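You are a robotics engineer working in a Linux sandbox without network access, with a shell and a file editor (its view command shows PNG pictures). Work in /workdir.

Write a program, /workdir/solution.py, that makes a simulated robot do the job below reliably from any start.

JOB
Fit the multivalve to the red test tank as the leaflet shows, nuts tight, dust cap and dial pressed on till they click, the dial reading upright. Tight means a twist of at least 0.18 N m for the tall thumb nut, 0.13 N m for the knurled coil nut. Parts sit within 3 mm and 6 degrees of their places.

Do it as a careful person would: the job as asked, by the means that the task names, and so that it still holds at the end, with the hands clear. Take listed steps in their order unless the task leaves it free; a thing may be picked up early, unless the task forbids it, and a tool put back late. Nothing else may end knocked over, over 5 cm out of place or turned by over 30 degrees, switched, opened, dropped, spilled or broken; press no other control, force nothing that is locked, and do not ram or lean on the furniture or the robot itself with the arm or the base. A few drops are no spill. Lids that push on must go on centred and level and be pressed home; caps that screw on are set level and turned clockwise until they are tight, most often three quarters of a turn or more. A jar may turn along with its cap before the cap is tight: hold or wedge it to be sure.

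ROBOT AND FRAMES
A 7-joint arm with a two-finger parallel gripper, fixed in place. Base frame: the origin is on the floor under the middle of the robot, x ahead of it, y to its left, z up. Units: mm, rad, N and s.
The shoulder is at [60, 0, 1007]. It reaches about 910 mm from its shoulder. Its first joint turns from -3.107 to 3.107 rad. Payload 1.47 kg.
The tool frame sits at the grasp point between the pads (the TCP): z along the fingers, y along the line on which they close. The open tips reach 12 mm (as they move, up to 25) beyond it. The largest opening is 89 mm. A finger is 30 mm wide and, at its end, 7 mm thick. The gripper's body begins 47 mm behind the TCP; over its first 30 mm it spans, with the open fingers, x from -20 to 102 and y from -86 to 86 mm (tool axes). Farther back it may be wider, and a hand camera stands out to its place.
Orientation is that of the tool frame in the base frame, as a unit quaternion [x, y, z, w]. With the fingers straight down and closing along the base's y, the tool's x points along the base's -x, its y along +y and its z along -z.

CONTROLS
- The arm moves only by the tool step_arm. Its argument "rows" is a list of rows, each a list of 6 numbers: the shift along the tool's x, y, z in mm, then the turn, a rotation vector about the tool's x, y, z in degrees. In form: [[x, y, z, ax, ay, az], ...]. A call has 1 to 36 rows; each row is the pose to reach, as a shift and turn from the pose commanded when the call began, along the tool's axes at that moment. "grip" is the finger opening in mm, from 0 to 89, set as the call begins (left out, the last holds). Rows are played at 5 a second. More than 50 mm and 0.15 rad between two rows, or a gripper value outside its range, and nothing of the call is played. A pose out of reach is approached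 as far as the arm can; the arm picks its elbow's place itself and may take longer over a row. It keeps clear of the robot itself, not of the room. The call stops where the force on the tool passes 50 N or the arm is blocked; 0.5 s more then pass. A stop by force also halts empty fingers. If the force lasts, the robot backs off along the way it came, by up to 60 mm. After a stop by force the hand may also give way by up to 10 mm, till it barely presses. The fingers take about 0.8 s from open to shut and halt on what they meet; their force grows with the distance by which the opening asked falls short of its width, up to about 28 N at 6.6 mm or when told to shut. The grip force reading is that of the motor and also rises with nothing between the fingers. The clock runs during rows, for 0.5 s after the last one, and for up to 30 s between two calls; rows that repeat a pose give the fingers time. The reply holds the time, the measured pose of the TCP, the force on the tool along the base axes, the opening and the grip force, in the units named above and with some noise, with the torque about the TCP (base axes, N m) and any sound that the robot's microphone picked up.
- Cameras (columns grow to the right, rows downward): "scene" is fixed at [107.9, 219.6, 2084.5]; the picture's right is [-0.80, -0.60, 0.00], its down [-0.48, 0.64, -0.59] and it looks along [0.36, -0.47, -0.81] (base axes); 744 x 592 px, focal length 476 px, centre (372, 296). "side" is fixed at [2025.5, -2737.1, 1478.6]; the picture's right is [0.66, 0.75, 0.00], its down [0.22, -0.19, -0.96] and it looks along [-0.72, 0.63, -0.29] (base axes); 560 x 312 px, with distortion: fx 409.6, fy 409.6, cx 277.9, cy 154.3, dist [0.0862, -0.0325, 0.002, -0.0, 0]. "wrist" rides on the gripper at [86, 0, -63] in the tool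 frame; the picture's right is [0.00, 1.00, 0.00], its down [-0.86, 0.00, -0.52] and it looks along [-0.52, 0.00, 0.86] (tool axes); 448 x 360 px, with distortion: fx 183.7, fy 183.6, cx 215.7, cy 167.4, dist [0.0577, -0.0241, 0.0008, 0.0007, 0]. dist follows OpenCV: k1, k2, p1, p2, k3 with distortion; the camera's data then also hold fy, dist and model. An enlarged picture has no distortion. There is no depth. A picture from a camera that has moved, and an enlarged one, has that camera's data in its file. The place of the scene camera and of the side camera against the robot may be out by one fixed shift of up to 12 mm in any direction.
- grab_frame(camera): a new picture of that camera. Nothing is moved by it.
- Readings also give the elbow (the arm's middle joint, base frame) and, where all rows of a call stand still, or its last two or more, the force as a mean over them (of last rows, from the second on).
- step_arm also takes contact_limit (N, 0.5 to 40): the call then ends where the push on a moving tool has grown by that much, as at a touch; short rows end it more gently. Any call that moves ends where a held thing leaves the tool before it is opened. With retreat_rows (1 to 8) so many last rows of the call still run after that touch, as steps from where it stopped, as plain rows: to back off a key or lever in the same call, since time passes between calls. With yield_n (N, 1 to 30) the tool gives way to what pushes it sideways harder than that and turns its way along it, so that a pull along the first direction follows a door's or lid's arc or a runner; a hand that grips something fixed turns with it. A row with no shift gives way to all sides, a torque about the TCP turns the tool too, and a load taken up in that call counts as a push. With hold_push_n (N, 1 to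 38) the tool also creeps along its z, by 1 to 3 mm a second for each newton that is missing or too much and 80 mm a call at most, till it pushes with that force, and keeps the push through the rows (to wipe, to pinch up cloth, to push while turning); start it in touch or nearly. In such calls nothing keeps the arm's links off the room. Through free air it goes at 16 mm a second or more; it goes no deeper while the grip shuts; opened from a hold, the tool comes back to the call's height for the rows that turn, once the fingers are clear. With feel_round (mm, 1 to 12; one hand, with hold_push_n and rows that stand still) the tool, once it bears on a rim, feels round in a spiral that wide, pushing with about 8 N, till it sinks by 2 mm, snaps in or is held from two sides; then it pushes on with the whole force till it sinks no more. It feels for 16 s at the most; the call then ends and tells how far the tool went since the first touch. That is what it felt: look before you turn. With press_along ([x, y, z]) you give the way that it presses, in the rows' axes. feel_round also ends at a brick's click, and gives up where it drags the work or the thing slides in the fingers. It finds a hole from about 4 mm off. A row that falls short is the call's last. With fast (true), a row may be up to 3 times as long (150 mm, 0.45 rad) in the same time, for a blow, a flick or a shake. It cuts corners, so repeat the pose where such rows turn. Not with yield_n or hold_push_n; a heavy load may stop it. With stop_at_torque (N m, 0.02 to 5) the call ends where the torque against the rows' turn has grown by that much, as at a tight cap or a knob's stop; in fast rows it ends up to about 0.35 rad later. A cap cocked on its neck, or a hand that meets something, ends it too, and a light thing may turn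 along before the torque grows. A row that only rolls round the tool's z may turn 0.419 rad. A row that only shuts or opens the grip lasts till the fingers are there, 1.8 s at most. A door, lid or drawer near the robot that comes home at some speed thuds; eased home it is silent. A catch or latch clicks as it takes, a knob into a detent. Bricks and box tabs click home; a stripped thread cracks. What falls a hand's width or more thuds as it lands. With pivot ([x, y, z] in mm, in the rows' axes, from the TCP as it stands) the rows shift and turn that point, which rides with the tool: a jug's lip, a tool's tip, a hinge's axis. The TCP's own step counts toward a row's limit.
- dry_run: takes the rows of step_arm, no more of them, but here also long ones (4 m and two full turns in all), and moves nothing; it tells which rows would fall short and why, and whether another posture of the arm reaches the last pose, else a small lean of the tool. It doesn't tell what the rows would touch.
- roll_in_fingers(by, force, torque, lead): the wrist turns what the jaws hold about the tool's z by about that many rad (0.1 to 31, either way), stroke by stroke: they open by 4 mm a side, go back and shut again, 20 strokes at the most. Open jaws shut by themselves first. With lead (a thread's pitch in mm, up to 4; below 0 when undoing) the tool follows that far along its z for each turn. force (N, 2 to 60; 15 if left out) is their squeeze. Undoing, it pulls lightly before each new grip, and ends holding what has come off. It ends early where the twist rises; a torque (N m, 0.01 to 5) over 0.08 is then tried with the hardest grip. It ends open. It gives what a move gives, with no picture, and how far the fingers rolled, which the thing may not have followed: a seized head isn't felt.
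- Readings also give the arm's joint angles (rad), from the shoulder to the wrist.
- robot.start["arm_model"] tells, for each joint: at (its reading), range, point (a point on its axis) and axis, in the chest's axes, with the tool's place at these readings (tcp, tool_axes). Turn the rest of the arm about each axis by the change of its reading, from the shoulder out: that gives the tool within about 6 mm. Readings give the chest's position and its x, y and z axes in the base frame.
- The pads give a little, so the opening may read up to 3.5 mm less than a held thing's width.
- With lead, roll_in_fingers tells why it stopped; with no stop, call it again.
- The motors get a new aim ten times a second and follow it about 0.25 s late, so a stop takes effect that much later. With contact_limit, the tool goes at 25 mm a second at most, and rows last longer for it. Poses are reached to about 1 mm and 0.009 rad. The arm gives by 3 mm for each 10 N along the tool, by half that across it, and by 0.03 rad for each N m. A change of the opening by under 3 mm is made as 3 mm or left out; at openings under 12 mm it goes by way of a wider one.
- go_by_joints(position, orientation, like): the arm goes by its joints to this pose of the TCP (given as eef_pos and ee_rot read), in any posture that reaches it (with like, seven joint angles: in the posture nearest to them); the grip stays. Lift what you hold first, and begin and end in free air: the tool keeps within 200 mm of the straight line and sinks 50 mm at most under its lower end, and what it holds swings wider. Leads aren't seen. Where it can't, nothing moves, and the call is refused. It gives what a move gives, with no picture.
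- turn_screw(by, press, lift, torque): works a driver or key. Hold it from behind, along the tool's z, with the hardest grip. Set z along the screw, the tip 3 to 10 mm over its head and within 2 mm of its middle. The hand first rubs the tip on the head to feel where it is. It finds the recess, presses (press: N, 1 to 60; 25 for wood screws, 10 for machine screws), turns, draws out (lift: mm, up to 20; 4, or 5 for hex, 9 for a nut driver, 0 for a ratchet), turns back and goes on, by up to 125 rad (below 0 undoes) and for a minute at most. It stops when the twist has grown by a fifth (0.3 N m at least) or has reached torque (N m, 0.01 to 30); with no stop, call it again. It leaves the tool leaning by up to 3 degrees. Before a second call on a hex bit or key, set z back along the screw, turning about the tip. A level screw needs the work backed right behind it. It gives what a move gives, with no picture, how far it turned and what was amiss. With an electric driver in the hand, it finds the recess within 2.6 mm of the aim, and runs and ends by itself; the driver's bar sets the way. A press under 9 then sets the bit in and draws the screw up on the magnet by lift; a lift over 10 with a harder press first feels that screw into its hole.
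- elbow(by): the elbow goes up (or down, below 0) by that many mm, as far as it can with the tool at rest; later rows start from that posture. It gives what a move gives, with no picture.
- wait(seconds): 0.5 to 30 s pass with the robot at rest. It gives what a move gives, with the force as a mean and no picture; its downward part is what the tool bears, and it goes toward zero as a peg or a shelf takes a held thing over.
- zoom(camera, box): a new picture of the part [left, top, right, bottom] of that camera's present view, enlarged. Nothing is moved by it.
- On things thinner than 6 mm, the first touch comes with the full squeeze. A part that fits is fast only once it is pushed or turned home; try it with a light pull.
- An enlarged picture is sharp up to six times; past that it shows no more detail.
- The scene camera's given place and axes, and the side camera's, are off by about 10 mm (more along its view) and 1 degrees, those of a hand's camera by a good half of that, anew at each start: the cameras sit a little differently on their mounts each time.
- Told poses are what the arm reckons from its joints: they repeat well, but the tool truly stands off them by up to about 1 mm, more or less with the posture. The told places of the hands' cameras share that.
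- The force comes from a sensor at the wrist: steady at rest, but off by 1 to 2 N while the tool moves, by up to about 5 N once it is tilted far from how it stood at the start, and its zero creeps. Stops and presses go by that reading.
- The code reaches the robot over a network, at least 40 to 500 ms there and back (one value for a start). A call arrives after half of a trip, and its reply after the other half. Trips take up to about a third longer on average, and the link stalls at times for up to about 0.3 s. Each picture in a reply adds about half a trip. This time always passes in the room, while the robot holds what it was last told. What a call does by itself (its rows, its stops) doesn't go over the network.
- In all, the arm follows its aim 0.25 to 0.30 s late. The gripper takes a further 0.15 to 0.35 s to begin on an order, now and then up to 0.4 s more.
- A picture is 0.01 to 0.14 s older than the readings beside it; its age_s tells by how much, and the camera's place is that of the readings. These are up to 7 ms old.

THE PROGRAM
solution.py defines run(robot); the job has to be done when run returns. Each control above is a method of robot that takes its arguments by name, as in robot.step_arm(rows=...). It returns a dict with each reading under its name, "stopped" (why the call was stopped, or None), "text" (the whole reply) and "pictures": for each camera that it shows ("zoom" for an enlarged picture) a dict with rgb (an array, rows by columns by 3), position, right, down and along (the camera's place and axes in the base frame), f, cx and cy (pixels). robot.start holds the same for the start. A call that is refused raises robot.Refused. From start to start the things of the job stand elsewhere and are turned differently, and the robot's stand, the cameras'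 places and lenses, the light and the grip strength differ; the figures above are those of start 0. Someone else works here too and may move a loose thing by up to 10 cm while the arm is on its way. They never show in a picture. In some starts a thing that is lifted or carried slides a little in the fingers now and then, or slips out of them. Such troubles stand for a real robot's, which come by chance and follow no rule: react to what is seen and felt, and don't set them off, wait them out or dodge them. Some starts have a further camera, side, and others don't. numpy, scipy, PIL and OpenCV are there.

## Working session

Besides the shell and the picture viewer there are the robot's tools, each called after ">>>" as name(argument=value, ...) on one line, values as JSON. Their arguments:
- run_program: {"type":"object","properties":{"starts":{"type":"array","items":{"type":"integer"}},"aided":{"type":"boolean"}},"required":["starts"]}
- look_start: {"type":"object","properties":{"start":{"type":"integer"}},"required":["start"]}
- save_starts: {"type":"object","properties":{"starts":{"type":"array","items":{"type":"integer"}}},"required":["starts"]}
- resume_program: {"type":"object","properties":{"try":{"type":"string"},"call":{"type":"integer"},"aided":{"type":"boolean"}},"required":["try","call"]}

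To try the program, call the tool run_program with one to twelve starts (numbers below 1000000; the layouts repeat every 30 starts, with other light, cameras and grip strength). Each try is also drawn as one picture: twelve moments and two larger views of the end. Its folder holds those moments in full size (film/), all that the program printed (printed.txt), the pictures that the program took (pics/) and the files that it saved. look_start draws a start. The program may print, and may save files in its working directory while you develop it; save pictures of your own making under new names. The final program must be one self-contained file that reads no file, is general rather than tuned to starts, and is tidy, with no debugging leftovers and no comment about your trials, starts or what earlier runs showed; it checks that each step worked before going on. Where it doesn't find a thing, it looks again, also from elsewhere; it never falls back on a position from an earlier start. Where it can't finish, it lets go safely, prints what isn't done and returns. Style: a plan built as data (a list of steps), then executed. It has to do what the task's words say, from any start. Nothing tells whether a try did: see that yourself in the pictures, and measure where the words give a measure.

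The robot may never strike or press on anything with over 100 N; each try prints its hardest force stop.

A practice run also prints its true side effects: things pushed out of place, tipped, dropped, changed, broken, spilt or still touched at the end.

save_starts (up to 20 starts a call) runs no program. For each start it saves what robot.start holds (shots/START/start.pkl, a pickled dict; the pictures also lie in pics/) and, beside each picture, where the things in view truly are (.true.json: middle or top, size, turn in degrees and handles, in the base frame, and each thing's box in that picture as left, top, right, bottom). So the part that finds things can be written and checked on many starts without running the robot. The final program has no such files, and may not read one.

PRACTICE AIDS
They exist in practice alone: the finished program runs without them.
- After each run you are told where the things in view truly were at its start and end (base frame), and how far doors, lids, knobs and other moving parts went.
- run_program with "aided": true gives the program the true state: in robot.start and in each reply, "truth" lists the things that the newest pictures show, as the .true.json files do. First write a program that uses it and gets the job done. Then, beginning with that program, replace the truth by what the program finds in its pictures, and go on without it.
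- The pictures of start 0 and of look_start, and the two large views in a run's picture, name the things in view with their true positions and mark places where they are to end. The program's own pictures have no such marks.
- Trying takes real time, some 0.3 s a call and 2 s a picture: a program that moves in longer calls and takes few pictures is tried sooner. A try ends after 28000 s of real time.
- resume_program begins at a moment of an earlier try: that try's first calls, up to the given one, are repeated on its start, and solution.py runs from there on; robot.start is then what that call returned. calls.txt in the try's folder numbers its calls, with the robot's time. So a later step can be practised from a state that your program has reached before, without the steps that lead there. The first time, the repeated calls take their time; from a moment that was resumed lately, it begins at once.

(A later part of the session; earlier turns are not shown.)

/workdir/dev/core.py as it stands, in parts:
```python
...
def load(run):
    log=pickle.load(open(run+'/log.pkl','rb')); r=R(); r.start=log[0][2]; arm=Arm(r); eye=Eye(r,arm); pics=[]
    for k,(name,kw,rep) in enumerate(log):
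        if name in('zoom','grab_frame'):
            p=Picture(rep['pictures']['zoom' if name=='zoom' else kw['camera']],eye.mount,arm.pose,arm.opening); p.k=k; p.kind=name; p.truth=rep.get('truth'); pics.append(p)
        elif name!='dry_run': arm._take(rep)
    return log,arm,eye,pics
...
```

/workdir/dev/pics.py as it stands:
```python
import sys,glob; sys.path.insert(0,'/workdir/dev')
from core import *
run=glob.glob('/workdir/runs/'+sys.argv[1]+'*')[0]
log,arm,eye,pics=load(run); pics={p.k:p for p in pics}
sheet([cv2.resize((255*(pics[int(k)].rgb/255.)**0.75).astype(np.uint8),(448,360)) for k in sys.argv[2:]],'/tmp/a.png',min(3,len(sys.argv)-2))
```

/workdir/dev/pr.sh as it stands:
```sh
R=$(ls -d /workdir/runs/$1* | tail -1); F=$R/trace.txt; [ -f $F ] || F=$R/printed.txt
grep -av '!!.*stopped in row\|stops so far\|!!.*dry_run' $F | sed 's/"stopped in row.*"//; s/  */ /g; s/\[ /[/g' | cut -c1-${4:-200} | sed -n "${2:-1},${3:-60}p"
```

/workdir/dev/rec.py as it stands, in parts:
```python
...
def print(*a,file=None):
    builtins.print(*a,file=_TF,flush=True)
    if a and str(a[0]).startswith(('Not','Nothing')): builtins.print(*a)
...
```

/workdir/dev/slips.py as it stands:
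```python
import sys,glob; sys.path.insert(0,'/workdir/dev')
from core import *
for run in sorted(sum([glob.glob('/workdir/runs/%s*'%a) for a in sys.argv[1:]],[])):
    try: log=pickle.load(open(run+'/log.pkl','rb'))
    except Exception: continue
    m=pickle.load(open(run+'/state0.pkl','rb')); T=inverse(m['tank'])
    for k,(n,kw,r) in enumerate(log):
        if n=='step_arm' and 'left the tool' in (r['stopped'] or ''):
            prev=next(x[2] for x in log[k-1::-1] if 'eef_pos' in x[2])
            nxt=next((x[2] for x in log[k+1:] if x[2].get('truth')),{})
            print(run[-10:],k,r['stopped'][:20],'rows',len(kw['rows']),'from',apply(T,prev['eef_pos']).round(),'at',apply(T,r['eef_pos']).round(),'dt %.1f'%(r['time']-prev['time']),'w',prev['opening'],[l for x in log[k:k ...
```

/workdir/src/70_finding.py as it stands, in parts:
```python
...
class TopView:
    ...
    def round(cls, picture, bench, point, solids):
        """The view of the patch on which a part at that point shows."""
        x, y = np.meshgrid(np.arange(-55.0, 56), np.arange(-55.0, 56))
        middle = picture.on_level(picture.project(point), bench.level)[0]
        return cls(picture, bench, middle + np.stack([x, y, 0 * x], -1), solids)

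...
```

```bash
cd /workdir && cat src/70_finding.py src/75_scout.py
```

```text
# ---------------------------------------------------------------- finding things

def find_leaflet(picture, tank):
    """The pose of the leaflet, whose white margin stands out from what lies round it."""
    foot = np.arange(-200, 201, 20.0)
    rise = np.arange(15, 160, 20.0)
    inside = np.vstack([np.c_[foot, 0 * foot, 0 * foot + 4], *(np.c_[0 * rise + x, 0 * rise, rise] for x in (-206, 206))])
    outward = np.vstack([np.tile(-Z, (len(foot), 1)), np.tile(-X, (len(rise), 1)), np.tile(X, (len(rise), 1))])
    light = np.log(picture.smooth.min(2) + 10)
    best, reach = np.array([45.0, 170.0, 0.0]), np.array([130.0, 100.0, 24.0])
    for step in (np.array([10.0, 5.0, 2.0]), np.array([3.0, 1.5, 0.6])):
        x, y, yaw = choices(*[b + np.arange(-r, r + 0.1, s) for b, r, s in zip(best, reach, step)])
        poses = tank @ shift(x, y, -TANK_HEIGHT) @ turn(Z, yaw * DEG) @ LEAFLET_LEAN
        inner, outer = (picture.project(apply(poses, inside + outward * away)) for away in (0, 11))
        contrast = np.clip(sample(light, inner) - sample(light, outer), -0.1, 0.3) * picture.shows(inner)
        k = contrast.sum(1).argmax()
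        best, reach = np.array([x[k], y[k], yaw[k]]), 2 * step
    return poses[k]


class TopView:
    """A picture laid out on the bench's top, with each cell's colour against the bare top."""

    def __init__(self, picture, bench, points, solids):
        self.picture, self.points = picture, points
        self.step = length(points[0, 1] - points[0, 0])
        pixels = picture.project(points)
        free = picture.shows(pixels, 3) & (bench.margin(points) > -4)
        free[free] = ~picture.hides(points[free], solids, 2.0)
        self.free = ndimage.binary_erosion(free, iterations=2, border_value=1)
        logs = np.log(sample(picture.smooth if self.step < 2 else picture.rgb.astype(np.float32), pixels) + 8)
        usual = np.median(logs[self.free], 0) if self.free.any() else np.zeros(3)
        logs = np.where(self.free[..., None], logs - usual, 0)
        bare = cv2.medianBlur(np.clip(logs * 80 + 128, 0, 255).astype(np.uint8), int(36 / self.step) * 2 + 1)
        tint = logs - (bare - 128.0) / 80
        self.brass = logs[..., :2].min(2) - logs[..., 2] > 0.45
        red, green, blue = tint.transpose(2, 0, 1)
        self.light = tint.mean(2)
        self.colours = {"yellow": (np.minimum(red, green) - blue > 0.45) & (red > green),
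                        "blue": blue - red > 0.4, "green": green - np.maximum(red, blue) > 0.2}
        self.busy = np.sqrt(self.blurred((self.light - self.blurred(self.light, 3)) ** 2, 3))
        chroma = length(tint - self.light[..., None])
        self.odd = np.minimum(np.max([np.abs(self.light) / 0.5, chroma / 0.3, self.busy / 0.12], 0), 1) * self.free

    @classmethod
    def round(cls, picture, bench, point, solids):
        """The view of the patch on which a part at that point shows."""
        x, y = np.meshgrid(np.arange(-55.0, 56), np.arange(-55.0, 56))
        middle = picture.on_level(picture.project(point), bench.level)[0]
        return cls(picture, bench, middle + np.stack([x, y, 0 * x], -1), solids)

    def blurred(self, values, radius):
        return cv2.GaussianBlur(values.astype(np.float32), (0, 0), radius / self.step)

    def covered(self, shape, pose, grow=0.0):
        flat = self.points.reshape(-1, 3)
        return hidden_by(shape, pose, self.picture.eye, flat, grow).reshape(self.free.shape)

    def patch(self, mask):
        """The middle and the area of the mask's largest patch."""
        labels, _ = ndimage.label(ndimage.binary_closing(mask, iterations=int(8 / self.step)))
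        sizes = np.bincount(labels[labels > 0], minlength=1)
        return self.points[labels == sizes.argmax()].mean(0), sizes.max() * self.step ** 2

    def spots(self):
        """Places where something small stands out from the bench, the clearest first."""
        strength = self.blurred(self.odd, 5) / (self.blurred(self.free, 5) * 0.7 + 0.3)
        found = []
        while strength.max() > 0.58 and len(found) < 14:
            point = self.points.reshape(-1, 3)[strength.argmax()]
            for _ in range(4):
                weights = self.odd ** 3 * (length(self.points - point) < 26) + 1e-9
                point = (self.points * weights[..., None]).sum((0, 1)) / weights.sum()
            strength[length(self.points - self.points.reshape(-1, 3)[strength.argmax()]) < 15] = 0
            strength[length(self.points - point) < 27] = 0
            if all(length(point - other) > 12 for other in found):
                found.append(point)
        return found

    def likeness(self, kind, pose):
        """How well the cells that a part would cover agree with its looks; about 1 at best."""
        inside = self.covered(kind.shape, pose, -0.5) & self.free
        beside = self.covered(kind.shape, pose, 7.0) & ~self.covered(kind.shape, pose, 2.5) & self.free
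        if inside.sum() < 60:
            return -1.0
        share = {name: mask[inside].mean() for name, mask in self.colours.items()}
        light, apart = self.light[inside], self.odd[inside].mean() - self.odd[beside].sum() / (beside.sum() + 1)
        if kind.colour != "grey":
            return apart + min(share[kind.colour], 0.6) - 0.3 - 2 * (share[kind.colour] < 0.25)
        if share["yellow"] + share["blue"] + share["green"] > 0.3:
            return -1.0
        if kind is GAUGE and axis(pose)[2] > 0.7:
            return apart + min(face_match(self.picture, pose), 0.7) * 2 - 1
        shine = np.percentile(light, 90) - np.median(light) + np.percentile(light, 95)
        return apart + np.clip(shine if kind is NUT else -shine, -0.3, 0.2)


def face_match(picture, poses):
    """For each pose of the dial, how well the picture agrees with the scale and letters on its face."""
    x, y = grid(0.8, 16, 16).T
    x, y = (values[np.hypot(x, y) < 15.5] for values in (x, y))
    scale = (np.abs(np.hypot(x, y + 3) - 11.2) < 2.85) & (np.abs(np.arctan2(x, y + 3)) < 80 * DEG)
    ink = scale + 0.5 * ((np.abs(x) < 8.5) & (np.abs(y + 9.3) < 3)) + 1.0 * (np.hypot(x, y + 3) < 2)
    points = apply(poses, np.c_[x, y, 0 * x + GAUGE.height])
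    shown = ~picture.hides(points.reshape(-1, 3)).reshape(points.shape[:-1])
    dark = -sample(picture.smooth, picture.project(points)).min(-1)
    dark, ink = (values - (values * shown).sum(-1, keepdims=True) / (shown.sum(-1, keepdims=True) + 1e-9)
                 for values in (dark, ink))
    return dot(unit(dark * shown), unit(ink * shown))


def upended(kind, pose):
    """The pose that fills the same room with the part's ends swapped."""
    return pose @ shift(0, 0, kind.height) @ turn(Y, np.pi)


def resting_poses(kind):
    """Lists of poses in which a part can rest with its middle over the origin, one for each attitude."""
    lying = shift(0, 0, kind.radius) @ turn(Z, circle(24)) @ turn(Y, np.pi / 2) @ shift(0, 0, -kind.height / 2)
    if kind is SEAL:
        return [[np.eye(4)], [shift(0, 0, HOLDER.height)]]
    if kind is HOLDER:
        return [turn(Z, circle(40)[:20])]
    if kind in (MAGNET, KNOB):
        return [[np.eye(4)], lying]
    return [[np.eye(4)], [upended(kind, np.eye(4))], lying]


def resting_slack(kind, pose):
    """The slack of a part on the bench: free along the top, tight in height and tilt."""
    up = np.abs(pose[2, :3])
    return np.r_[4 - 3.6 * up / up.max(), np.where(up[:2] > 0.5, 0.15, 0.02), 0.08 * (kind in (BODY, HOLDER))]


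def plug_fit(pictures, poses, solids):
    """The coil's pose, among turns of the given ones about their axes, with the plug best borne out."""
    def fit(pose):
        others = [*solids, (COIL[:1], pose)]
        support = np.concatenate([match_edges(picture, COIL[1:], pose, others, 1.0, 0.8).support
                                  for picture in pictures])
        return Fit(pose, support.sum() / (len(support) + 1e-9), len(support))

    best = max((fit(pose @ turn(Z, spin)) for pose in poses for spin in circle(72)), key=lambda f: f.evidence)
    return max((fit(best.pose @ turn(Z, spin * DEG)) for spin in range(-4, 5)), key=lambda f: f.evidence)


def dial_turned(picture, pose, reach):
    """The dial's pose, turned about its axis by up to reach degrees to where its face agrees best."""
    for spins in (np.arange(-reach, reach + 1, 6), np.arange(-6, 6.1, 0.5)):
        poses = pose @ turn(Z, spins * DEG)
        pose = poses[face_match(picture, poses).argmax()]
    return pose


def with_its_turn(picture, kind, pose, solids):
    """The pose of a keyed part with its turn about its own axis made out."""
    if kind is MAGNET:
        return plug_fit([picture], [pose, upended(kind, pose)], solids).pose
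    if kind is GAUGE and axis(pose) @ unit(picture.eye - place(pose)) > 0.3:
        return dial_turned(picture, pose, 180)
    return pose


def fit_upright(picture, shape, point, solids):
    """Fits a large upright thing of any yaw near the point."""
    tries = search([picture], shape, shift(point) @ turn(Z, circle(40)), grid(3, 27, 27, 0), 3, solids, keep=4)
    return max((refine([picture], shape, pose, (6, 6, 1, 0.01, 0.01, 0.1), solids, (4, 3, 2, 1.2, 0.8))
                for _, pose in tries), key=lambda fit: fit.evidence)


def own_support(picture, shape, pose, solids):
    """The support of those edges that cannot be the outlines of other things."""
    match = match_edges(picture, shape, pose, solids, 1.0, 0.6)
    points = apply(pose, match.points)
    own = ~np.any([hidden_by(*solid, picture.eye, points, 2.0) for solid in solids], 0)
    return match.support[own].sum() / (own.sum() + 5)


@dataclass
class Sighting:
    kind: Kind
    pose: np.ndarray
    score: float


def identify(picture, bench, point, solids, kinds):
    """What lies on the bench near the point and how, the likeliest reading first."""
    view = TopView.round(picture, bench, point, solids)
    near = length(view.points - view.points[55, 55]) < 45
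    spots = [spot for spot in view.spots() if length(spot - view.points[55, 55]) < 32]
    sightings = []
    for kind in kinds:
        if kind.colour == "grey":
            spot = min(spots, key=lambda spot: length(spot - view.points[55, 55]), default=None)
        else:
            cells = view.points[view.colours[kind.colour] & near]
            spot = cells.mean(0) if len(cells) > (300 if kind is SEAL else 120) else None
        if spot is None:
            continue
        shape = kind.shape[:1] if kind is MAGNET else kind.shape
        for poses in resting_poses(kind):
            middle = picture.on_level(picture.project(spot), bench.level + middle_of(shape, poses[0])[2])[0]
            poses = shift(middle[0], middle[1], bench.level) @ np.array(poses)
            step = 2.5 if kind is HOLDER else 1.5
            reach = step * (9 if kind.colour == "grey" else 6)
            tries = search([picture], shape, poses, grid(step, reach, reach, 0), step, solids, keep=3)
            fit = max((refine([picture], shape, pose, resting_slack(kind, pose), solids, (1.2 * step, 1.2, 0.8, 0.6))
                       for _, pose in tries), key=lambda fit: fit.evidence)
            if kind.colour == "grey" and fit.quality > 0.25:
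                fit = locate(picture, shape, fit.pose, grid(0.75, 4.5, 4.5, 0), resting_slack(kind, fit.pose), solids)
            pose = with_its_turn(picture, kind, fit.pose, solids)
            score = (view.likeness(kind, pose) + fit.quality + 0.4 * np.tanh(fit.evidence / 50)
                     - 2 * max(0.5 - own_support(picture, shape, pose, solids), 0))
            sightings.append(Sighting(kind, pose, score))
    return sorted(sightings, key=lambda sighting: -sighting.score)


class Scout:
    """Takes the camera to places with a clear view, and keeps the bench's list of things true."""

    def __init__(self, arm, eye, bench, wanted):
        self.arm, self.eye, self.bench = arm, eye, bench
        self.wanted = list(wanted)
        x, y = np.meshgrid(*(np.arange(low, high, 2.0) for low, high in zip(*WORK_AREA)))
        self.cells = apply(bench.tank, np.stack([x, y, 0 * x - TANK_HEIGHT], -1))
        self.seen = np.zeros(x.shape, bool)
        self.focus = place(bench.tank)
        self.dismissed = []

    def lookouts(self, point, radius, distance, slant, side=None, without=()):
        """Tool poses with a clear view of a ball round the point, the most convenient first.

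        slant is the wished angle of the view from straight down, side its wished heading.
        """
        arm, eye = self.arm, self.eye
        slants, sides, scales, leans, yaws = choices(
            np.unique(np.maximum(slant + np.array([-15, 0, 15, 30]) * DEG, 0)), circle(8), (1, 1.35),
            np.array([0, 16, 32, 48]) * DEG, np.arange(-135, 136, 30) * DEG)
        keep = (slants > 0) | (sides == 0)
        slants, sides, scales, leans, yaws = (values[keep] for values in (slants, sides, scales, leans, yaws))
        eyes = point + axis(turn(Z, sides) @ turn(Y, slants)) * distance * scales[:, None]
        tools = turn(Z, arm.bearing(point)) @ turn(Y, -leans) @ pointing_down(yaws)
        tools = put_at(tools, eyes - apply(tools, place(eye.on_hand)))
        seen = unit(dot(inverse(tools @ eye.on_hand)[:, :3, :3], (point - eyes)[:, None]))
        spread = np.arctan(radius / distance / scales)
        framed = ((np.arctan2(seen[:, 1], seen[:, 2]) - spread > -42 * DEG) & (seen[:, 1] < 0.1)
                  & (np.abs(np.arctan2(seen[:, 0], seen[:, 2])) + spread < 48 * DEG))
        cost = (arm.posture(tools).strain + np.abs(slants - slant) / (12 * DEG) + 3 * (scales - 1) + leans
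                + 0.3 * length(gap(arm.aim, tools)[:, 3:]) + np.abs(seen[:, 0]) + np.where(framed, 0, np.inf))
        if side is not None:
            cost += 1.5 * np.abs(wrap(sides - side))
        order = np.argsort(cost)[:300]
        order = order[np.isfinite(cost[order])]
        room, height = self.bench.clearance(tools[order], arm.opening, self.bench.solids())
        order = order[(room > 12) & (height > 20)][:80]
        targets = point + 0.6 * min(radius, 30) * np.array([0 * X, X, -X, Y, -Y])
        for k in order:
            blockers = self.bench.solids(*without) + [(hand_in_view(round(arm.opening)), tools[k])]
            cost[k] += 8 * np.any([hidden_by(*solid, eyes[k], targets, 0) for solid in blockers], 0).mean()
        return tools[order[np.argsort(cost[order])]]

    def visit(self, point, radius, distance, slant=0.0, side=None, without=()):
        """Goes to a place with a view of the point; tells whether there was a way."""
        return any(self.bench.travel(tool) for tool in self.lookouts(point, radius, distance, slant, side, without)[:12])

    def overview(self):
        """Looks over the whole work place from high above."""
        arm, bench = self.arm, self.bench
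        arm.grip(0)
        arm.go(arm.line(arm.aim, self.eye.viewpoint(apply(bench.tank, (0, -20, -TANK_HEIGHT)), 0, 26 * DEG, 420)))
        picture = self.eye.wide()
        bench.add(LEAFLET, find_leaflet(picture, bench.tank))
        self.take_stock(picture)

    def missing(self):
        return {kind for kind in self.wanted if self.wanted.count(kind) > len(self.bench.parts([kind]))}

    def forget(self, point):
        """Something is gone from the point, so its surroundings have to be seen anew."""
        self.focus = point
        self.seen &= length(self.cells - point) > 200
        self.dismissed = [other for other in self.dismissed if length(other - point) > 60]

    def top_view(self, picture):
        return TopView(picture, self.bench, self.cells, self.bench.solids(*self.bench.parts()))

    def take_stock(self, picture):
        """Strikes off the parts that a wide picture shows to be gone, and examines what is new in it."""
        bench = self.bench
        view = self.top_view(picture)
        if BODY in self.missing() and self.note_valve(view):
            view = self.top_view(picture)
        rays = self.cells - picture.eye
        sharp = view.free & (length(rays) < 620) & (unit(rays)[..., 2] < -0.6)
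        for part in bench.parts():
            cells = view.covered(part.shape, part.pose, -1)
            if (cells & sharp).sum() > 0.6 * cells.sum() and view.odd[cells & sharp].mean() < 0.3:
                bench.things.remove(part)
                self.forget(part.middle)
        self.seen |= sharp
        for spot in view.spots():
            point = picture.on_level(picture.project(spot), bench.level + 10)[0]
            known = any(distance_to(thing.shape, thing.pose, point) < 8 for thing in bench.things if thing.kind)
            doubts = sum(length(point - other) < 20 for other in self.dismissed)
            if known or doubts > 1 or not (self.missing() or length(point - self.focus) < 100):
                continue
            if not self.examine(point):
                self.dismissed.append(point)
                self.seen &= (length(self.cells - spot) > 18) | (doubts > 0)

    def note_valve(self, view):
        """Lists the valve and its stand, if the view shows them."""
        bench, picture = self.bench, view.picture
        spot, area = view.patch(view.brass)
        if area < 2500:
            return False
        point = picture.on_level(picture.project(spot), bench.level + TANK_HEIGHT)[0]
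        fit = fit_upright(self.eye.close(point, 105), VALVE, point, bench.solids())
        if fit.quality > 0.42:
            bench.add(VALVE, fit.pose, BODY)
            bench.add(VALVE_STAND, raised(fit.pose, -TANK_HEIGHT))
        return fit.quality > 0.42

    def examine(self, point):
        """Lists anew what lies at the point, from an enlarged picture; returns it, if it is made out."""
        bench = self.bench
        picture = self.eye.close(point, 42)
        bench.things = [thing for thing in bench.things
                        if thing.kind not in SMALL_KINDS or length(thing.middle - point) > 20]
        kinds = [kind for kind in SMALL_KINDS if kind in self.wanted]
        for _ in range(2):
            stand = [] if bench.parts([HOLDER]) else [HOLDER]
            sightings = identify(picture, bench, point, bench.solids(), kinds + stand)
            if not sightings or sightings[0].score < 1.3:
                break
            thing = bench.add(sightings[0].kind.shape, sightings[0].pose, sightings[0].kind)
            if thing.kind is not SEAL:
                return thing if kinds else bench.things[-2]
            kinds, point = [], thing.middle
        return None if kinds else bench.things[-1]

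    def search(self, done):
        """Looks at the unseen patches of the bench, those near the focus first, until done."""
        bench = self.bench
        flat = self.cells.reshape(-1, 3)
        for _ in range(16):
            if done():
                return
            taken = bench.distance(flat + 8 * Z, bench.solids(), 10).reshape(self.seen.shape) < 6
            unseen = (~self.seen & ~taken).astype(np.float32)
            worth = ((cv2.GaussianBlur(unseen, (0, 0), 3) > 0.6) * np.sqrt(cv2.GaussianBlur(unseen, (0, 0), 15))
                     * np.exp(-length(self.cells - self.focus) / 100))
            if worth.max() == 0:
                return
            point = flat[worth.argmax()]
            if self.visit(point, 70, 250):
                self.take_stock(self.eye.wide())
            self.seen |= length(self.cells - point) < 45

    def inspect(self, part):
        """Looks at a part and its neighbours from close by; returns it as it lies now, if it is there."""
        bench, kind, self.focus = self.bench, part.kind, part.middle
        if not self.visit(part.middle, *((90, 230) if kind is BODY else (36, 170)), without=[part]):
            raise Setback(f"there is no way to look at the {kind.name}")
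        picture = self.eye.wide()
        self.take_stock(picture)
        for other in bench.parts():
            rim = apply(other.pose, hull_of(other.shape))
            shown = picture.shows(picture.project(rim)) & ~picture.hides(rim, bench.solids(other))
            if other is part or (length(other.middle - part.middle) < 85 and shown.mean() > 0.85):
                self.examine(other.middle)
        part = next((other for other in bench.parts([kind]) if length(other.middle - self.focus) < 30), None)
        if part and (kind is MAGNET or (kind in (CAP, GAUGE) and abs(axis(part.pose)[2]) < 0.5)):
            side = heading(part.pose[:3, 1] if abs(axis(part.pose)[2]) > 0.5 else axis(part.pose))
            if self.visit(part.middle, 36, 150, 40 * DEG, side, without=[part]):
                part = self.examine(part.middle)
        return part if part and part.kind is kind else None

    def find(self, kind):
        """A loose part of the kind, freshly measured."""
        self.arm.grip(0)
        surveys = 2
        for _ in range(6):
            self.search(lambda: self.bench.parts([kind]))
            listed = min(self.bench.parts([kind]), key=lambda part: length(part.middle - self.focus), default=None)
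            if listed is None:
                surveys -= 1
                if not surveys:
                    break
                self.seen[:], self.dismissed = False, []
            elif part := self.inspect(listed):
                return part
            else:
                self.forget(listed.middle)
        raise Missing(f"the {kind.name} was not found")
```

```bash
cd /workdir && sh dev/pr.sh 035_start8 1 600 170 | sed -n '/===== multivalve/,$p' | head -50; cat > /tmp/q.py <<'E'
import pickle
log=pickle.load(open('/workdir/runs/035_start8/log.pkl','rb'))
for k in range(len(log)):
    n,a,r=log[k]
    t=[o for o in r.get('truth') or [] if 'valve' in o['name'] and 'coil' not in o['name']]
    if t and n in('zoom','grab_frame') and k>60: print(k,n,[(o['name'],[round(x,1) for x in o['centre']],o['yaw'],o.get('tilt')) for o in t][:1])
E
python3 /tmp/q.py | head -30
```

```text
[51 t95] ===== multivalve on the studs real 251
[54 t101] visit [216, 41] 230 True
[55 t101] take multivalve [216, 41] lean 37 w79 -> goal
[60 t108] reach_round q0.76 n430 [-2. -0.5 -0.2 -0. -0.2 0.1] 
[62 t114] lower False left [0.08 0.57 -0.28] dF [0. -0.1 -0.1]
[64 t118] took 80.0
Setback: the part slipped out of the fingers.
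[73 t130] visit [114, 88] 250 True
[76 t130] see [199, 93] [('dust cap', 0, 1.01), ('coil', 0, 0.78)]
[79 t130] see [161, 90] [('dust cap', 0, 1.01), ('thumb nut', 1, 0.99)]
[88 t156] visit [178, 104] 250 True
[94 t156] see [224, 171] [('dust cap', 0, 1.08), ('thumb nut', 0, 0.88)]
[98 t172] visit [96, 10] 250 True
[105 t182] visit [-104, -80] 250 True
[110 t192] visit [224, 166] 250 True
[120 t210] visit [90, 124] 250 True
[124 t210] see [-165, 82] [('dial', 0, 1.0), ('dial', -1, 0.82)]
[126 t210] see [215, -5] [('thumb nut', 0, 1.74), ('coil nut', 0, 0.26)]
[128 t220] visit [120, -10] 250 True
[132 t226] visit [-6, -94] 250 True
[136 t233] visit [218, 314] 250 True
[140 t242] visit [-244, -208] 250 True
[144 t252] visit [-206, 316] 250 True
[149 t258] visit [-216, 212] 250 True
[154 t263] visit [-132, 6] 250 True
[159 t267] visit [-90, -28] 250 True
[164 t270] visit [-34, -88] 250 True
[167 t275] visit [114, 88] 250 True
[180 t303] visit [176, 112] 250 True
[185 t303] see [154, 76] [('dust cap', 0, 1.0), ('dust cap', 1, 0.89)]
[187 t303] see [224, 161] [('dust cap', 1, 1.23), ('dust cap', -1, 0.9)]
[192 t324] visit [106, 66] 250 True
[199 t331] visit [44, -100] 250 True
[205 t339] visit [-90, 22] 250 True
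[209 t346] visit [220, 162] 250 True
[212 t346] see [185, 104] [('coil', 0, 1.17), ('coil', 1, 0.76)]
[220 t366] visit [118, 90] 250 True
[225 t371] visit [64, -88] 250 True
[229 t378] visit [218, 314] 250 True
[234 t388] visit [-90, -30] 250 True
[239 t391] visit [-32, -88] 250 True
Not ok: 083, in clearance
 distances = self.distance(points.reshape(-1, 3), solids, cap).reshape(points.shape[:2])
 ~~~~~~~~~~~~~^^^^^^^^^^^^^^^^^^^^^^^^^^^^^^^^^^^^
 File "solution.py", line 1059, in distance
 least, most = columns.min(1), columns.max(1)
 ~~~~~~~~~~~^^^
 return umr_minimum(a, axis, None, out, keepdims, initial, where)
ValueError: zero-size array to reduction operation minimum which has no identity
74 grab_frame [('multivalve', [939.0, -14.0, 770.0], 4.0, 59)]
75 zoom [('multivalve', [939.0, -14.0, 770.0], 4.0, 59)]
76 zoom [('multivalve', [939.0, -14.0, 770.0], 4.0, 59)]
77 zoom [('multivalve', [939.0, -14.0, 770.0], 4.0, 59)]
78 zoom [('multivalve', [939.0, -14.0, 770.0], 4.0, 59)]
79 zoom [('multivalve', [939.0, -14.0, 770.0], 4.0, 59)]
80 zoom [('multivalve', [939.0, -14.0, 770.0], 4.0, 59)]
81 zoom [('multivalve', [939.0, -14.0, 770.0], 4.0, 59)]
82 zoom [('multivalve', [939.0, -14.0, 770.0], 4.0, 59)]
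83 zoom [('multivalve', [939.0, -14.0, 770.0], 4.0, 59)]
84 zoom [('multivalve', [939.0, -14.0, 770.0], 4.0, 59)]
85 zoom [('multivalve', [939.0, -14.0, 770.0], 4.0, 59)]
86 zoom [('multivalve', [939.0, -14.0, 770.0], 4.0, 59)]
89 grab_frame [('multivalve', [939.0, -14.0, 770.0], 4.0, 59)]
90 zoom [('multivalve', [939.0, -14.0, 770.0], 4.0, 59)]
91 zoom [('multivalve', [939.0, -14.0, 770.0], 4.0, 59)]
92 zoom [('multivalve', [939.0, -14.0, 770.0], 4.0, 59)]
93 zoom [('multivalve', [939.0, -14.0, 770.0], 4.0, 59)]
94 zoom [('multivalve', [939.0, -14.0, 770.0], 4.0, 59)]
95 zoom [('multivalve', [939.0, -14.0, 770.0], 4.0, 59)]
96 zoom [('multivalve', [939.0, -14.0, 770.0], 4.0, 59)]
99 grab_frame [('multivalve', [939.0, -14.0, 770.0], 4.0, 59)]
100 zoom [('multivalve', [939.0, -14.0, 770.0], 4.0, 59)]
101 zoom [('multivalve', [939.0, -14.0, 770.0], 4.0, 59)]
102 zoom [('multivalve', [939.0, -14.0, 770.0], 4.0, 59)]
103 zoom [('multivalve', [939.0, -14.0, 770.0], 4.0, 59)]
106 grab_frame [('multivalve', [939.0, -14.0, 770.0], 4.0, 59)]
107 zoom [('multivalve', [939.0, -14.0, 770.0], 4.0, 59)]
108 zoom [('multivalve', [939.0, -14.0, 770.0], 4.0, 59)]
111 grab_frame [('multivalve', [939.0, -14.0, 770.0], 4.0, 59)]
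```

```bash
cd /workdir && python3 dev/pics.py 035_start8 55 74 75 89 90 181
```

```text
(no output)
```

View /tmp/a.png

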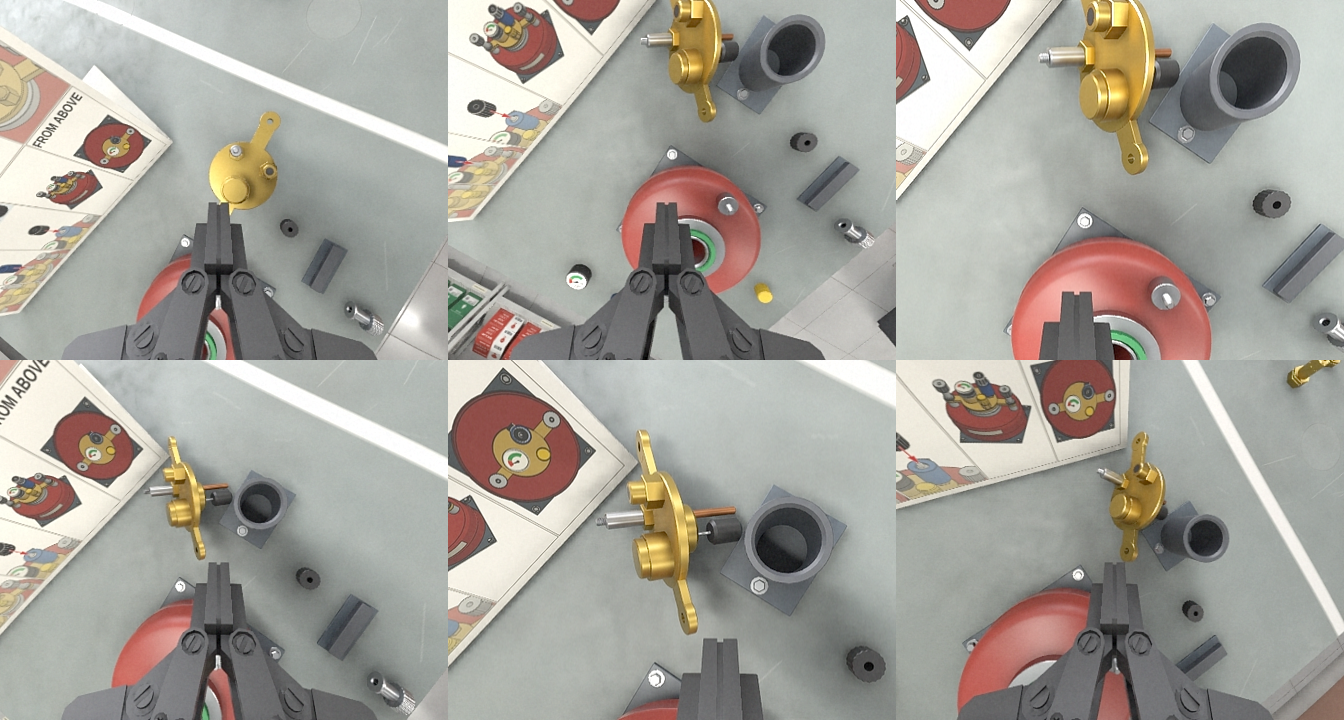

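```bash
cd /workdir && cat dev/ed.py && python3 dev/slips.py 03 2>&1 | tail -40; cat src/30_picture.py
```

```text
def sub(path, old, new):
    s=open('/workdir/'+path).read()
    assert s.count(old)==1, (path, s.count(old), old[:70])
    open('/workdir/'+path,'w').write(s.replace(old,new))
def block(path, start, stop, new):
    s=open('/workdir/'+path).read()
    assert s.count(start)==1, (path, s.count(start), start)
    a=s.index(start); b=s.index(stop,a+1) if stop else len(s)
    open('/workdir/'+path,'w').write(s[:a]+new+s[b:])
Traceback (most recent call last):
  File "/workdir/dev/slips.py", line 6, in <module>
    m=pickle.load(open(run+'/state0.pkl','rb')); T=inverse(m['tank'])
                  ~~~~^^^^^^^^^^^^^^^^^^^^^^^^
FileNotFoundError: [Errno 2] No such file or directory: '/workdir/runs/032_start0/state0.pkl'
# ---------------------------------------------------------------- pictures and edge fitting

class Picture:
    """One camera picture. mount is the camera's error of place, shared by all of its pictures."""

    def __init__(self, data, mount=None, tool=None, opening=None):
        self.rgb = np.asarray(data["rgb"])
        self.smooth = cv2.GaussianBlur(self.rgb.astype(np.float32), (0, 0), 0.8)
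        self.focal = np.array([data["f"], data.get("fy", data["f"])], float)
        self.centre = np.array([data["cx"], data["cy"]], float)
        self.dist = np.array(data.get("dist", np.zeros(5)), float)
        self.told = shift(data["position"])
        axes = np.c_[data["right"], data["down"], data["along"]]
        self.told[:3, :3] = Rotation.from_matrix(axes).as_matrix()
        self.mount = np.zeros(6) if mount is None else mount
        self.tool, self.opening = tool, opening
        self.slopes = {}

    @property
    def pose(self):
        return nudged(self.told, self.mount)

    @property
    def eye(self):
        return place(self.pose)

    def project(self, points, pose=None):
        """Pixel places of points; those far outside the view land far outside the picture."""
        local = apply(inverse(self.pose if pose is None else pose), points)
        flat = local[..., :2] / np.maximum(local[..., 2:], 1e-3)
        if self.dist.any():
            k1, k2, p1, p2, _ = self.dist
            x, y = flat[..., 0], flat[..., 1]
            r2 = np.minimum(x * x + y * y, 3.0)
            gain = 1 + k1 * r2 + k2 * r2 * r2
            bent = np.stack([x * gain + 2 * p1 * x * y + p2 * (r2 + 2 * x * x),
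                             y * gain + p1 * (r2 + 2 * y * y) + 2 * p2 * x * y], -1)
            flat = np.where(r2[..., None] < 3.0, bent, flat * 10)
        return np.clip(flat * self.focal + self.centre - 0.5, -3e4, 3e4)

    def rays(self, pixels):
        flat = (np.asarray(pixels, float).reshape(-1, 2) + 0.5 - self.centre) / self.focal
        if self.dist.any():
            flat = cv2.undistortPoints(flat[:, None], np.eye(3), self.dist)[:, 0]
        return unit(np.c_[flat, np.ones(len(flat))] @ self.pose[:3, :3].T)

    def on_level(self, pixels, height):
        rays = self.rays(pixels)
        return self.eye + rays * (height - self.eye[2]) / np.minimum(rays[:, 2:], -1e-3)

    def scale_at(self, point):
        """Pixels for each mm at that point."""
        return self.focal[0] / max((point - self.eye) @ axis(self.pose), 20.0)

    def shows(self, pixels, border=2):
        height, width = self.rgb.shape[:2]
        return ((pixels[..., 0] > border) & (pixels[..., 0] < width - 1 - border)
                & (pixels[..., 1] > border) & (pixels[..., 1] < height - 1 - border))

    def slope_field(self, blur):
        """Products of the colour slopes (uu, uv, vv) after a blur of that many pixels."""
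        blur = round(max(blur, 0.7) * 2) / 2
        if blur not in self.slopes:
            image = cv2.GaussianBlur(np.sqrt(self.rgb.astype(np.float32) + 8) * 22, (0, 0), blur)
            du, dv = (cv2.Sobel(image, -1, *order) * (blur / 8) for order in ((1, 0), (0, 1)))
            self.slopes[blur] = np.dstack([(a * b).mean(2) for a, b in ((du, du), (du, dv), (dv, dv))])
        return self.slopes[blur]

    def hides(self, points, others=(), grow=0.4):
        """Which points lie behind the hand, taken larger by grow, or behind other things."""
        hidden = np.zeros(len(points), bool)
        eye = self.eye
        if self.tool is not None:
            hidden |= hidden_by(hand_in_view(round(self.opening, 1)), self.tool, eye, points, grow)
        for shape, pose in others:
            hidden |= hidden_by(shape, pose, eye, points, -0.3)
        return hidden


def sample(image, pixels):
    """Values of an image at an array of pixel places."""
    flat = pixels.reshape(-1, 2).astype(np.float32)
    padded = np.resize(flat, (-(-len(flat) // 1024), 1024, 2))
    values = cv2.remap(image, padded, None, cv2.INTER_LINEAR, borderMode=cv2.BORDER_REPLICATE)
    return values.reshape(-1, *image.shape[2:])[:len(flat)].reshape(pixels.shape[:-1] + image.shape[2:])


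def visible_edges(picture, shape, pose, others, spacing):
    """Edge points of a shape that the picture shows: own places, pixels and pixel normals."""
    eye = apply(inverse(pose), picture.eye)
    edges = np.vstack([piece for solid in shape for piece in solid.outline(eye, spacing)])
    edges = edges[~hidden_by(shape, np.eye(4), eye, edges[:, :3], -0.05)]
    points = apply(pose, edges[:, :3])
    pixels = picture.project(points)
    keep = picture.shows(pixels) & ~picture.hides(points, others)
    edges, pixels = edges[keep], pixels[keep]
    along = unit(picture.project(apply(pose, edges[:, :3] + 0.05 * edges[:, 3:])) - pixels)
    return edges[:, :3], pixels, along[:, ::-1] * (1, -1)


def nearest_edges(picture, pixels, normals, reach):
    """Offset along each normal to a strong edge within reach pixels, and the edge's strength."""
    span = int(np.ceil(reach)) + 2
    steps = np.arange(-span, span + 1)
    line = pixels[:, None] + normals[:, None] * steps[None, :, None]
    along = (normals[:, ::-1] * (1, -1))[:, None]
    profile = np.mean([sample(picture.smooth, line + along * k) for k in (-3, -1.5, 0, 1.5, 3)], axis=0)
    profile = np.sqrt(profile + 8) * 22
    slope = np.linalg.norm(profile[:, 2:] - profile[:, :-2], axis=2) / 3.5
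    middle, before, after = slope[:, 1:-1], slope[:, :-2], slope[:, 2:]
    peak = (middle >= before) & (middle > after)
    worth = peak * middle / (middle + 10) * np.exp(-(steps[2:-2] / (reach + 0.5)) ** 2)
    index = np.arange(len(pixels)), worth.argmax(1)
    bend = np.minimum(before[index] + after[index] - 2 * middle[index], -1e-6)
    offset = steps[2:-2][index[1]] + np.clip(0.5 * (before[index] - after[index]) / bend, -1, 1)
    return offset, middle[index] * peak[index]


def grid(step, *reaches):
    """Shifts on a regular grid, up to the given reach along each axis."""
    return np.array(choices(*[np.arange(-(reach // step), reach // step + 1) * step for reach in reaches])).T


def edge_scores(pictures, shape, pose, shifts, step, others=()):
    """How well the shape's edges meet those of the pictures, for each shift of the pose."""
    total, count = np.zeros(len(shifts)), 0
    spacing = float(np.clip(np.ptp(hull_of(shape), axis=0).max() / 14, 1.8, 16.0))
    for picture in pictures:
        points, _, normals = visible_edges(picture, shape, pose, others, spacing)
        if len(points):
            pixels = picture.project(apply(pose, points) + shifts[:, None])
            field = sample(picture.slope_field(0.6 * step * picture.scale_at(place(pose))), pixels)
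            u, v = normals.T
            across = np.maximum(field[..., 0] * u * u + 2 * field[..., 1] * u * v + field[..., 2] * v * v, 0)
            along = np.sqrt(np.maximum(field[..., 0] + field[..., 2] - across, 0))
            across = np.sqrt(across)
            total += (np.maximum(across - along, 0) / (across + 5) * picture.shows(pixels)).sum(1)
            count += len(points)
    return total / (count + 10)


def search(pictures, shape, poses, shifts, step, others=(), keep=1):
    """The best of the poses, each at its best shift, as (score, pose) pairs."""
    found = []
    for pose in poses:
        scores = edge_scores(pictures, shape, pose, shifts, step, others)
        found.append((float(scores.max()), shift(shifts[scores.argmax()]) @ pose))
    return sorted(found, key=lambda pair: -pair[0])[:keep]


@dataclass
class Fit:
    """A fitted pose, the mean support of its edges (0 to 1) and the count of edge points in view."""
    pose: np.ndarray
    quality: float
    count: int

    @property
    def evidence(self):
        return (self.quality - 0.27) * self.count


def refine(pictures, shape, prior, slack, others=(), reaches=(3, 2, 1.2, 0.8, 0.6), axes=None):
    """Fits a shape's edges to pictures.

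    slack holds the expected error of the prior pose along and about its own axes, or along and
    about those of the frame given as axes; a zero keeps that value fixed.
    """
    slack = np.asarray(slack, float)
    frame = prior if axes is None else axes
    inside = inverse(frame) @ prior
    change = np.zeros(6)
    spacing = float(np.clip(np.ptp(hull_of(shape), axis=0).max() / 40, 1.0, 2.0))

    def moved(values):
        return nudged(frame, values) @ inside

    def errors(values):
        return np.concatenate([match.errors(moved(values)) for match in matches])

    for reach in reaches:
        matches = [match_edges(picture, shape, moved(change), others, spacing, reach) for picture in pictures]
        weights = np.concatenate([match.weights for match in matches])
        if len(weights) < 12:
            return Fit(moved(change), 0.0, len(weights))
        change = robust_step(errors, change, np.flatnonzero(slack), slack, weights, reach)
    matches = [match_edges(picture, shape, moved(change), others, spacing, 0.6) for picture in pictures]
    support = np.concatenate([match.support for match in matches])
    return Fit(moved(change), float(support.mean()) if len(support) else 0.0, len(support))


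def locate(picture, shape, pose, shifts, slack, others=(), starts=5, axes=None):
    """Fits a shape near a pose, starting anew from each of the most promising shifts."""
    scores = edge_scores([picture], shape, pose, shifts, 0.75, others)
    fits = []
    while len(fits) < starts and scores.max() > 0:
        best = shift(shifts[scores.argmax()])
        scores[length(shifts - place(best)) < 1.4] = 0
        fits.append(refine([picture], shape, best @ pose, slack, others, (1.0, 0.7, 0.6),
                           None if axes is None else best @ axes))
    return max(fits, key=lambda fit: fit.evidence, default=Fit(pose, 0.0, 0))


@dataclass
class Match:
    """Edge points of a shape, paired with the edges found beside them in a picture."""
    picture: Picture
    points: np.ndarray
    found: np.ndarray
    normals: np.ndarray
    weights: np.ndarray
    support: np.ndarray
    scale: float

    def errors(self, pose, camera=None):
        pixels = self.picture.project(apply(pose, self.points), camera)
        return ((pixels - self.found) * self.normals).sum(1) / self.scale


def match_edges(picture, shape, pose, others, spacing, reach):
    points, pixels, normals = visible_edges(picture, shape, pose, others, spacing)
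    if not len(points):
        return Match(picture, points, pixels, normals, np.zeros(0), np.zeros(0), 1.0)
    scale = picture.scale_at(apply(pose, points.mean(0)))
    offset, strength = nearest_edges(picture, pixels, normals, max(reach * scale, 1.5))
    weights = strength ** 2 / (strength ** 2 + 2.3 ** 2)
    support = weights * np.exp(-0.5 * (offset / max(0.4 * scale, 0.8)) ** 2)
    return Match(picture, points, pixels + normals * offset[:, None], normals, weights, support, scale)


def robust_step(errors, values, free, slack, weights, reach):
    """Reweighted least squares on errors (mm), with a pull of each value towards zero."""
    residual = errors(values)
    nudges = np.minimum(slack[free], 1.0) * 1e-3
    slopes = np.array([(errors(values + np.eye(len(values))[i] * step) - residual) / step
                       for i, step in zip(free, nudges)]).T
    step = np.zeros(len(free))
    for width in reach * np.array([1.0, 0.6, 0.4, 0.3, 0.3]):
        left = residual + slopes @ step
        trust = weights / (1 + (left / width) ** 2) ** 2 / max(0.8, reach) ** 2
        normal = slopes.T @ (slopes * trust[:, None]) + np.diag(slack[free] ** -2.0)
        step = -np.linalg.solve(normal, slopes.T @ (trust * residual) + values[free] / slack[free] ** 2)
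    values = values.copy()
    values[free] += step
    return values
```

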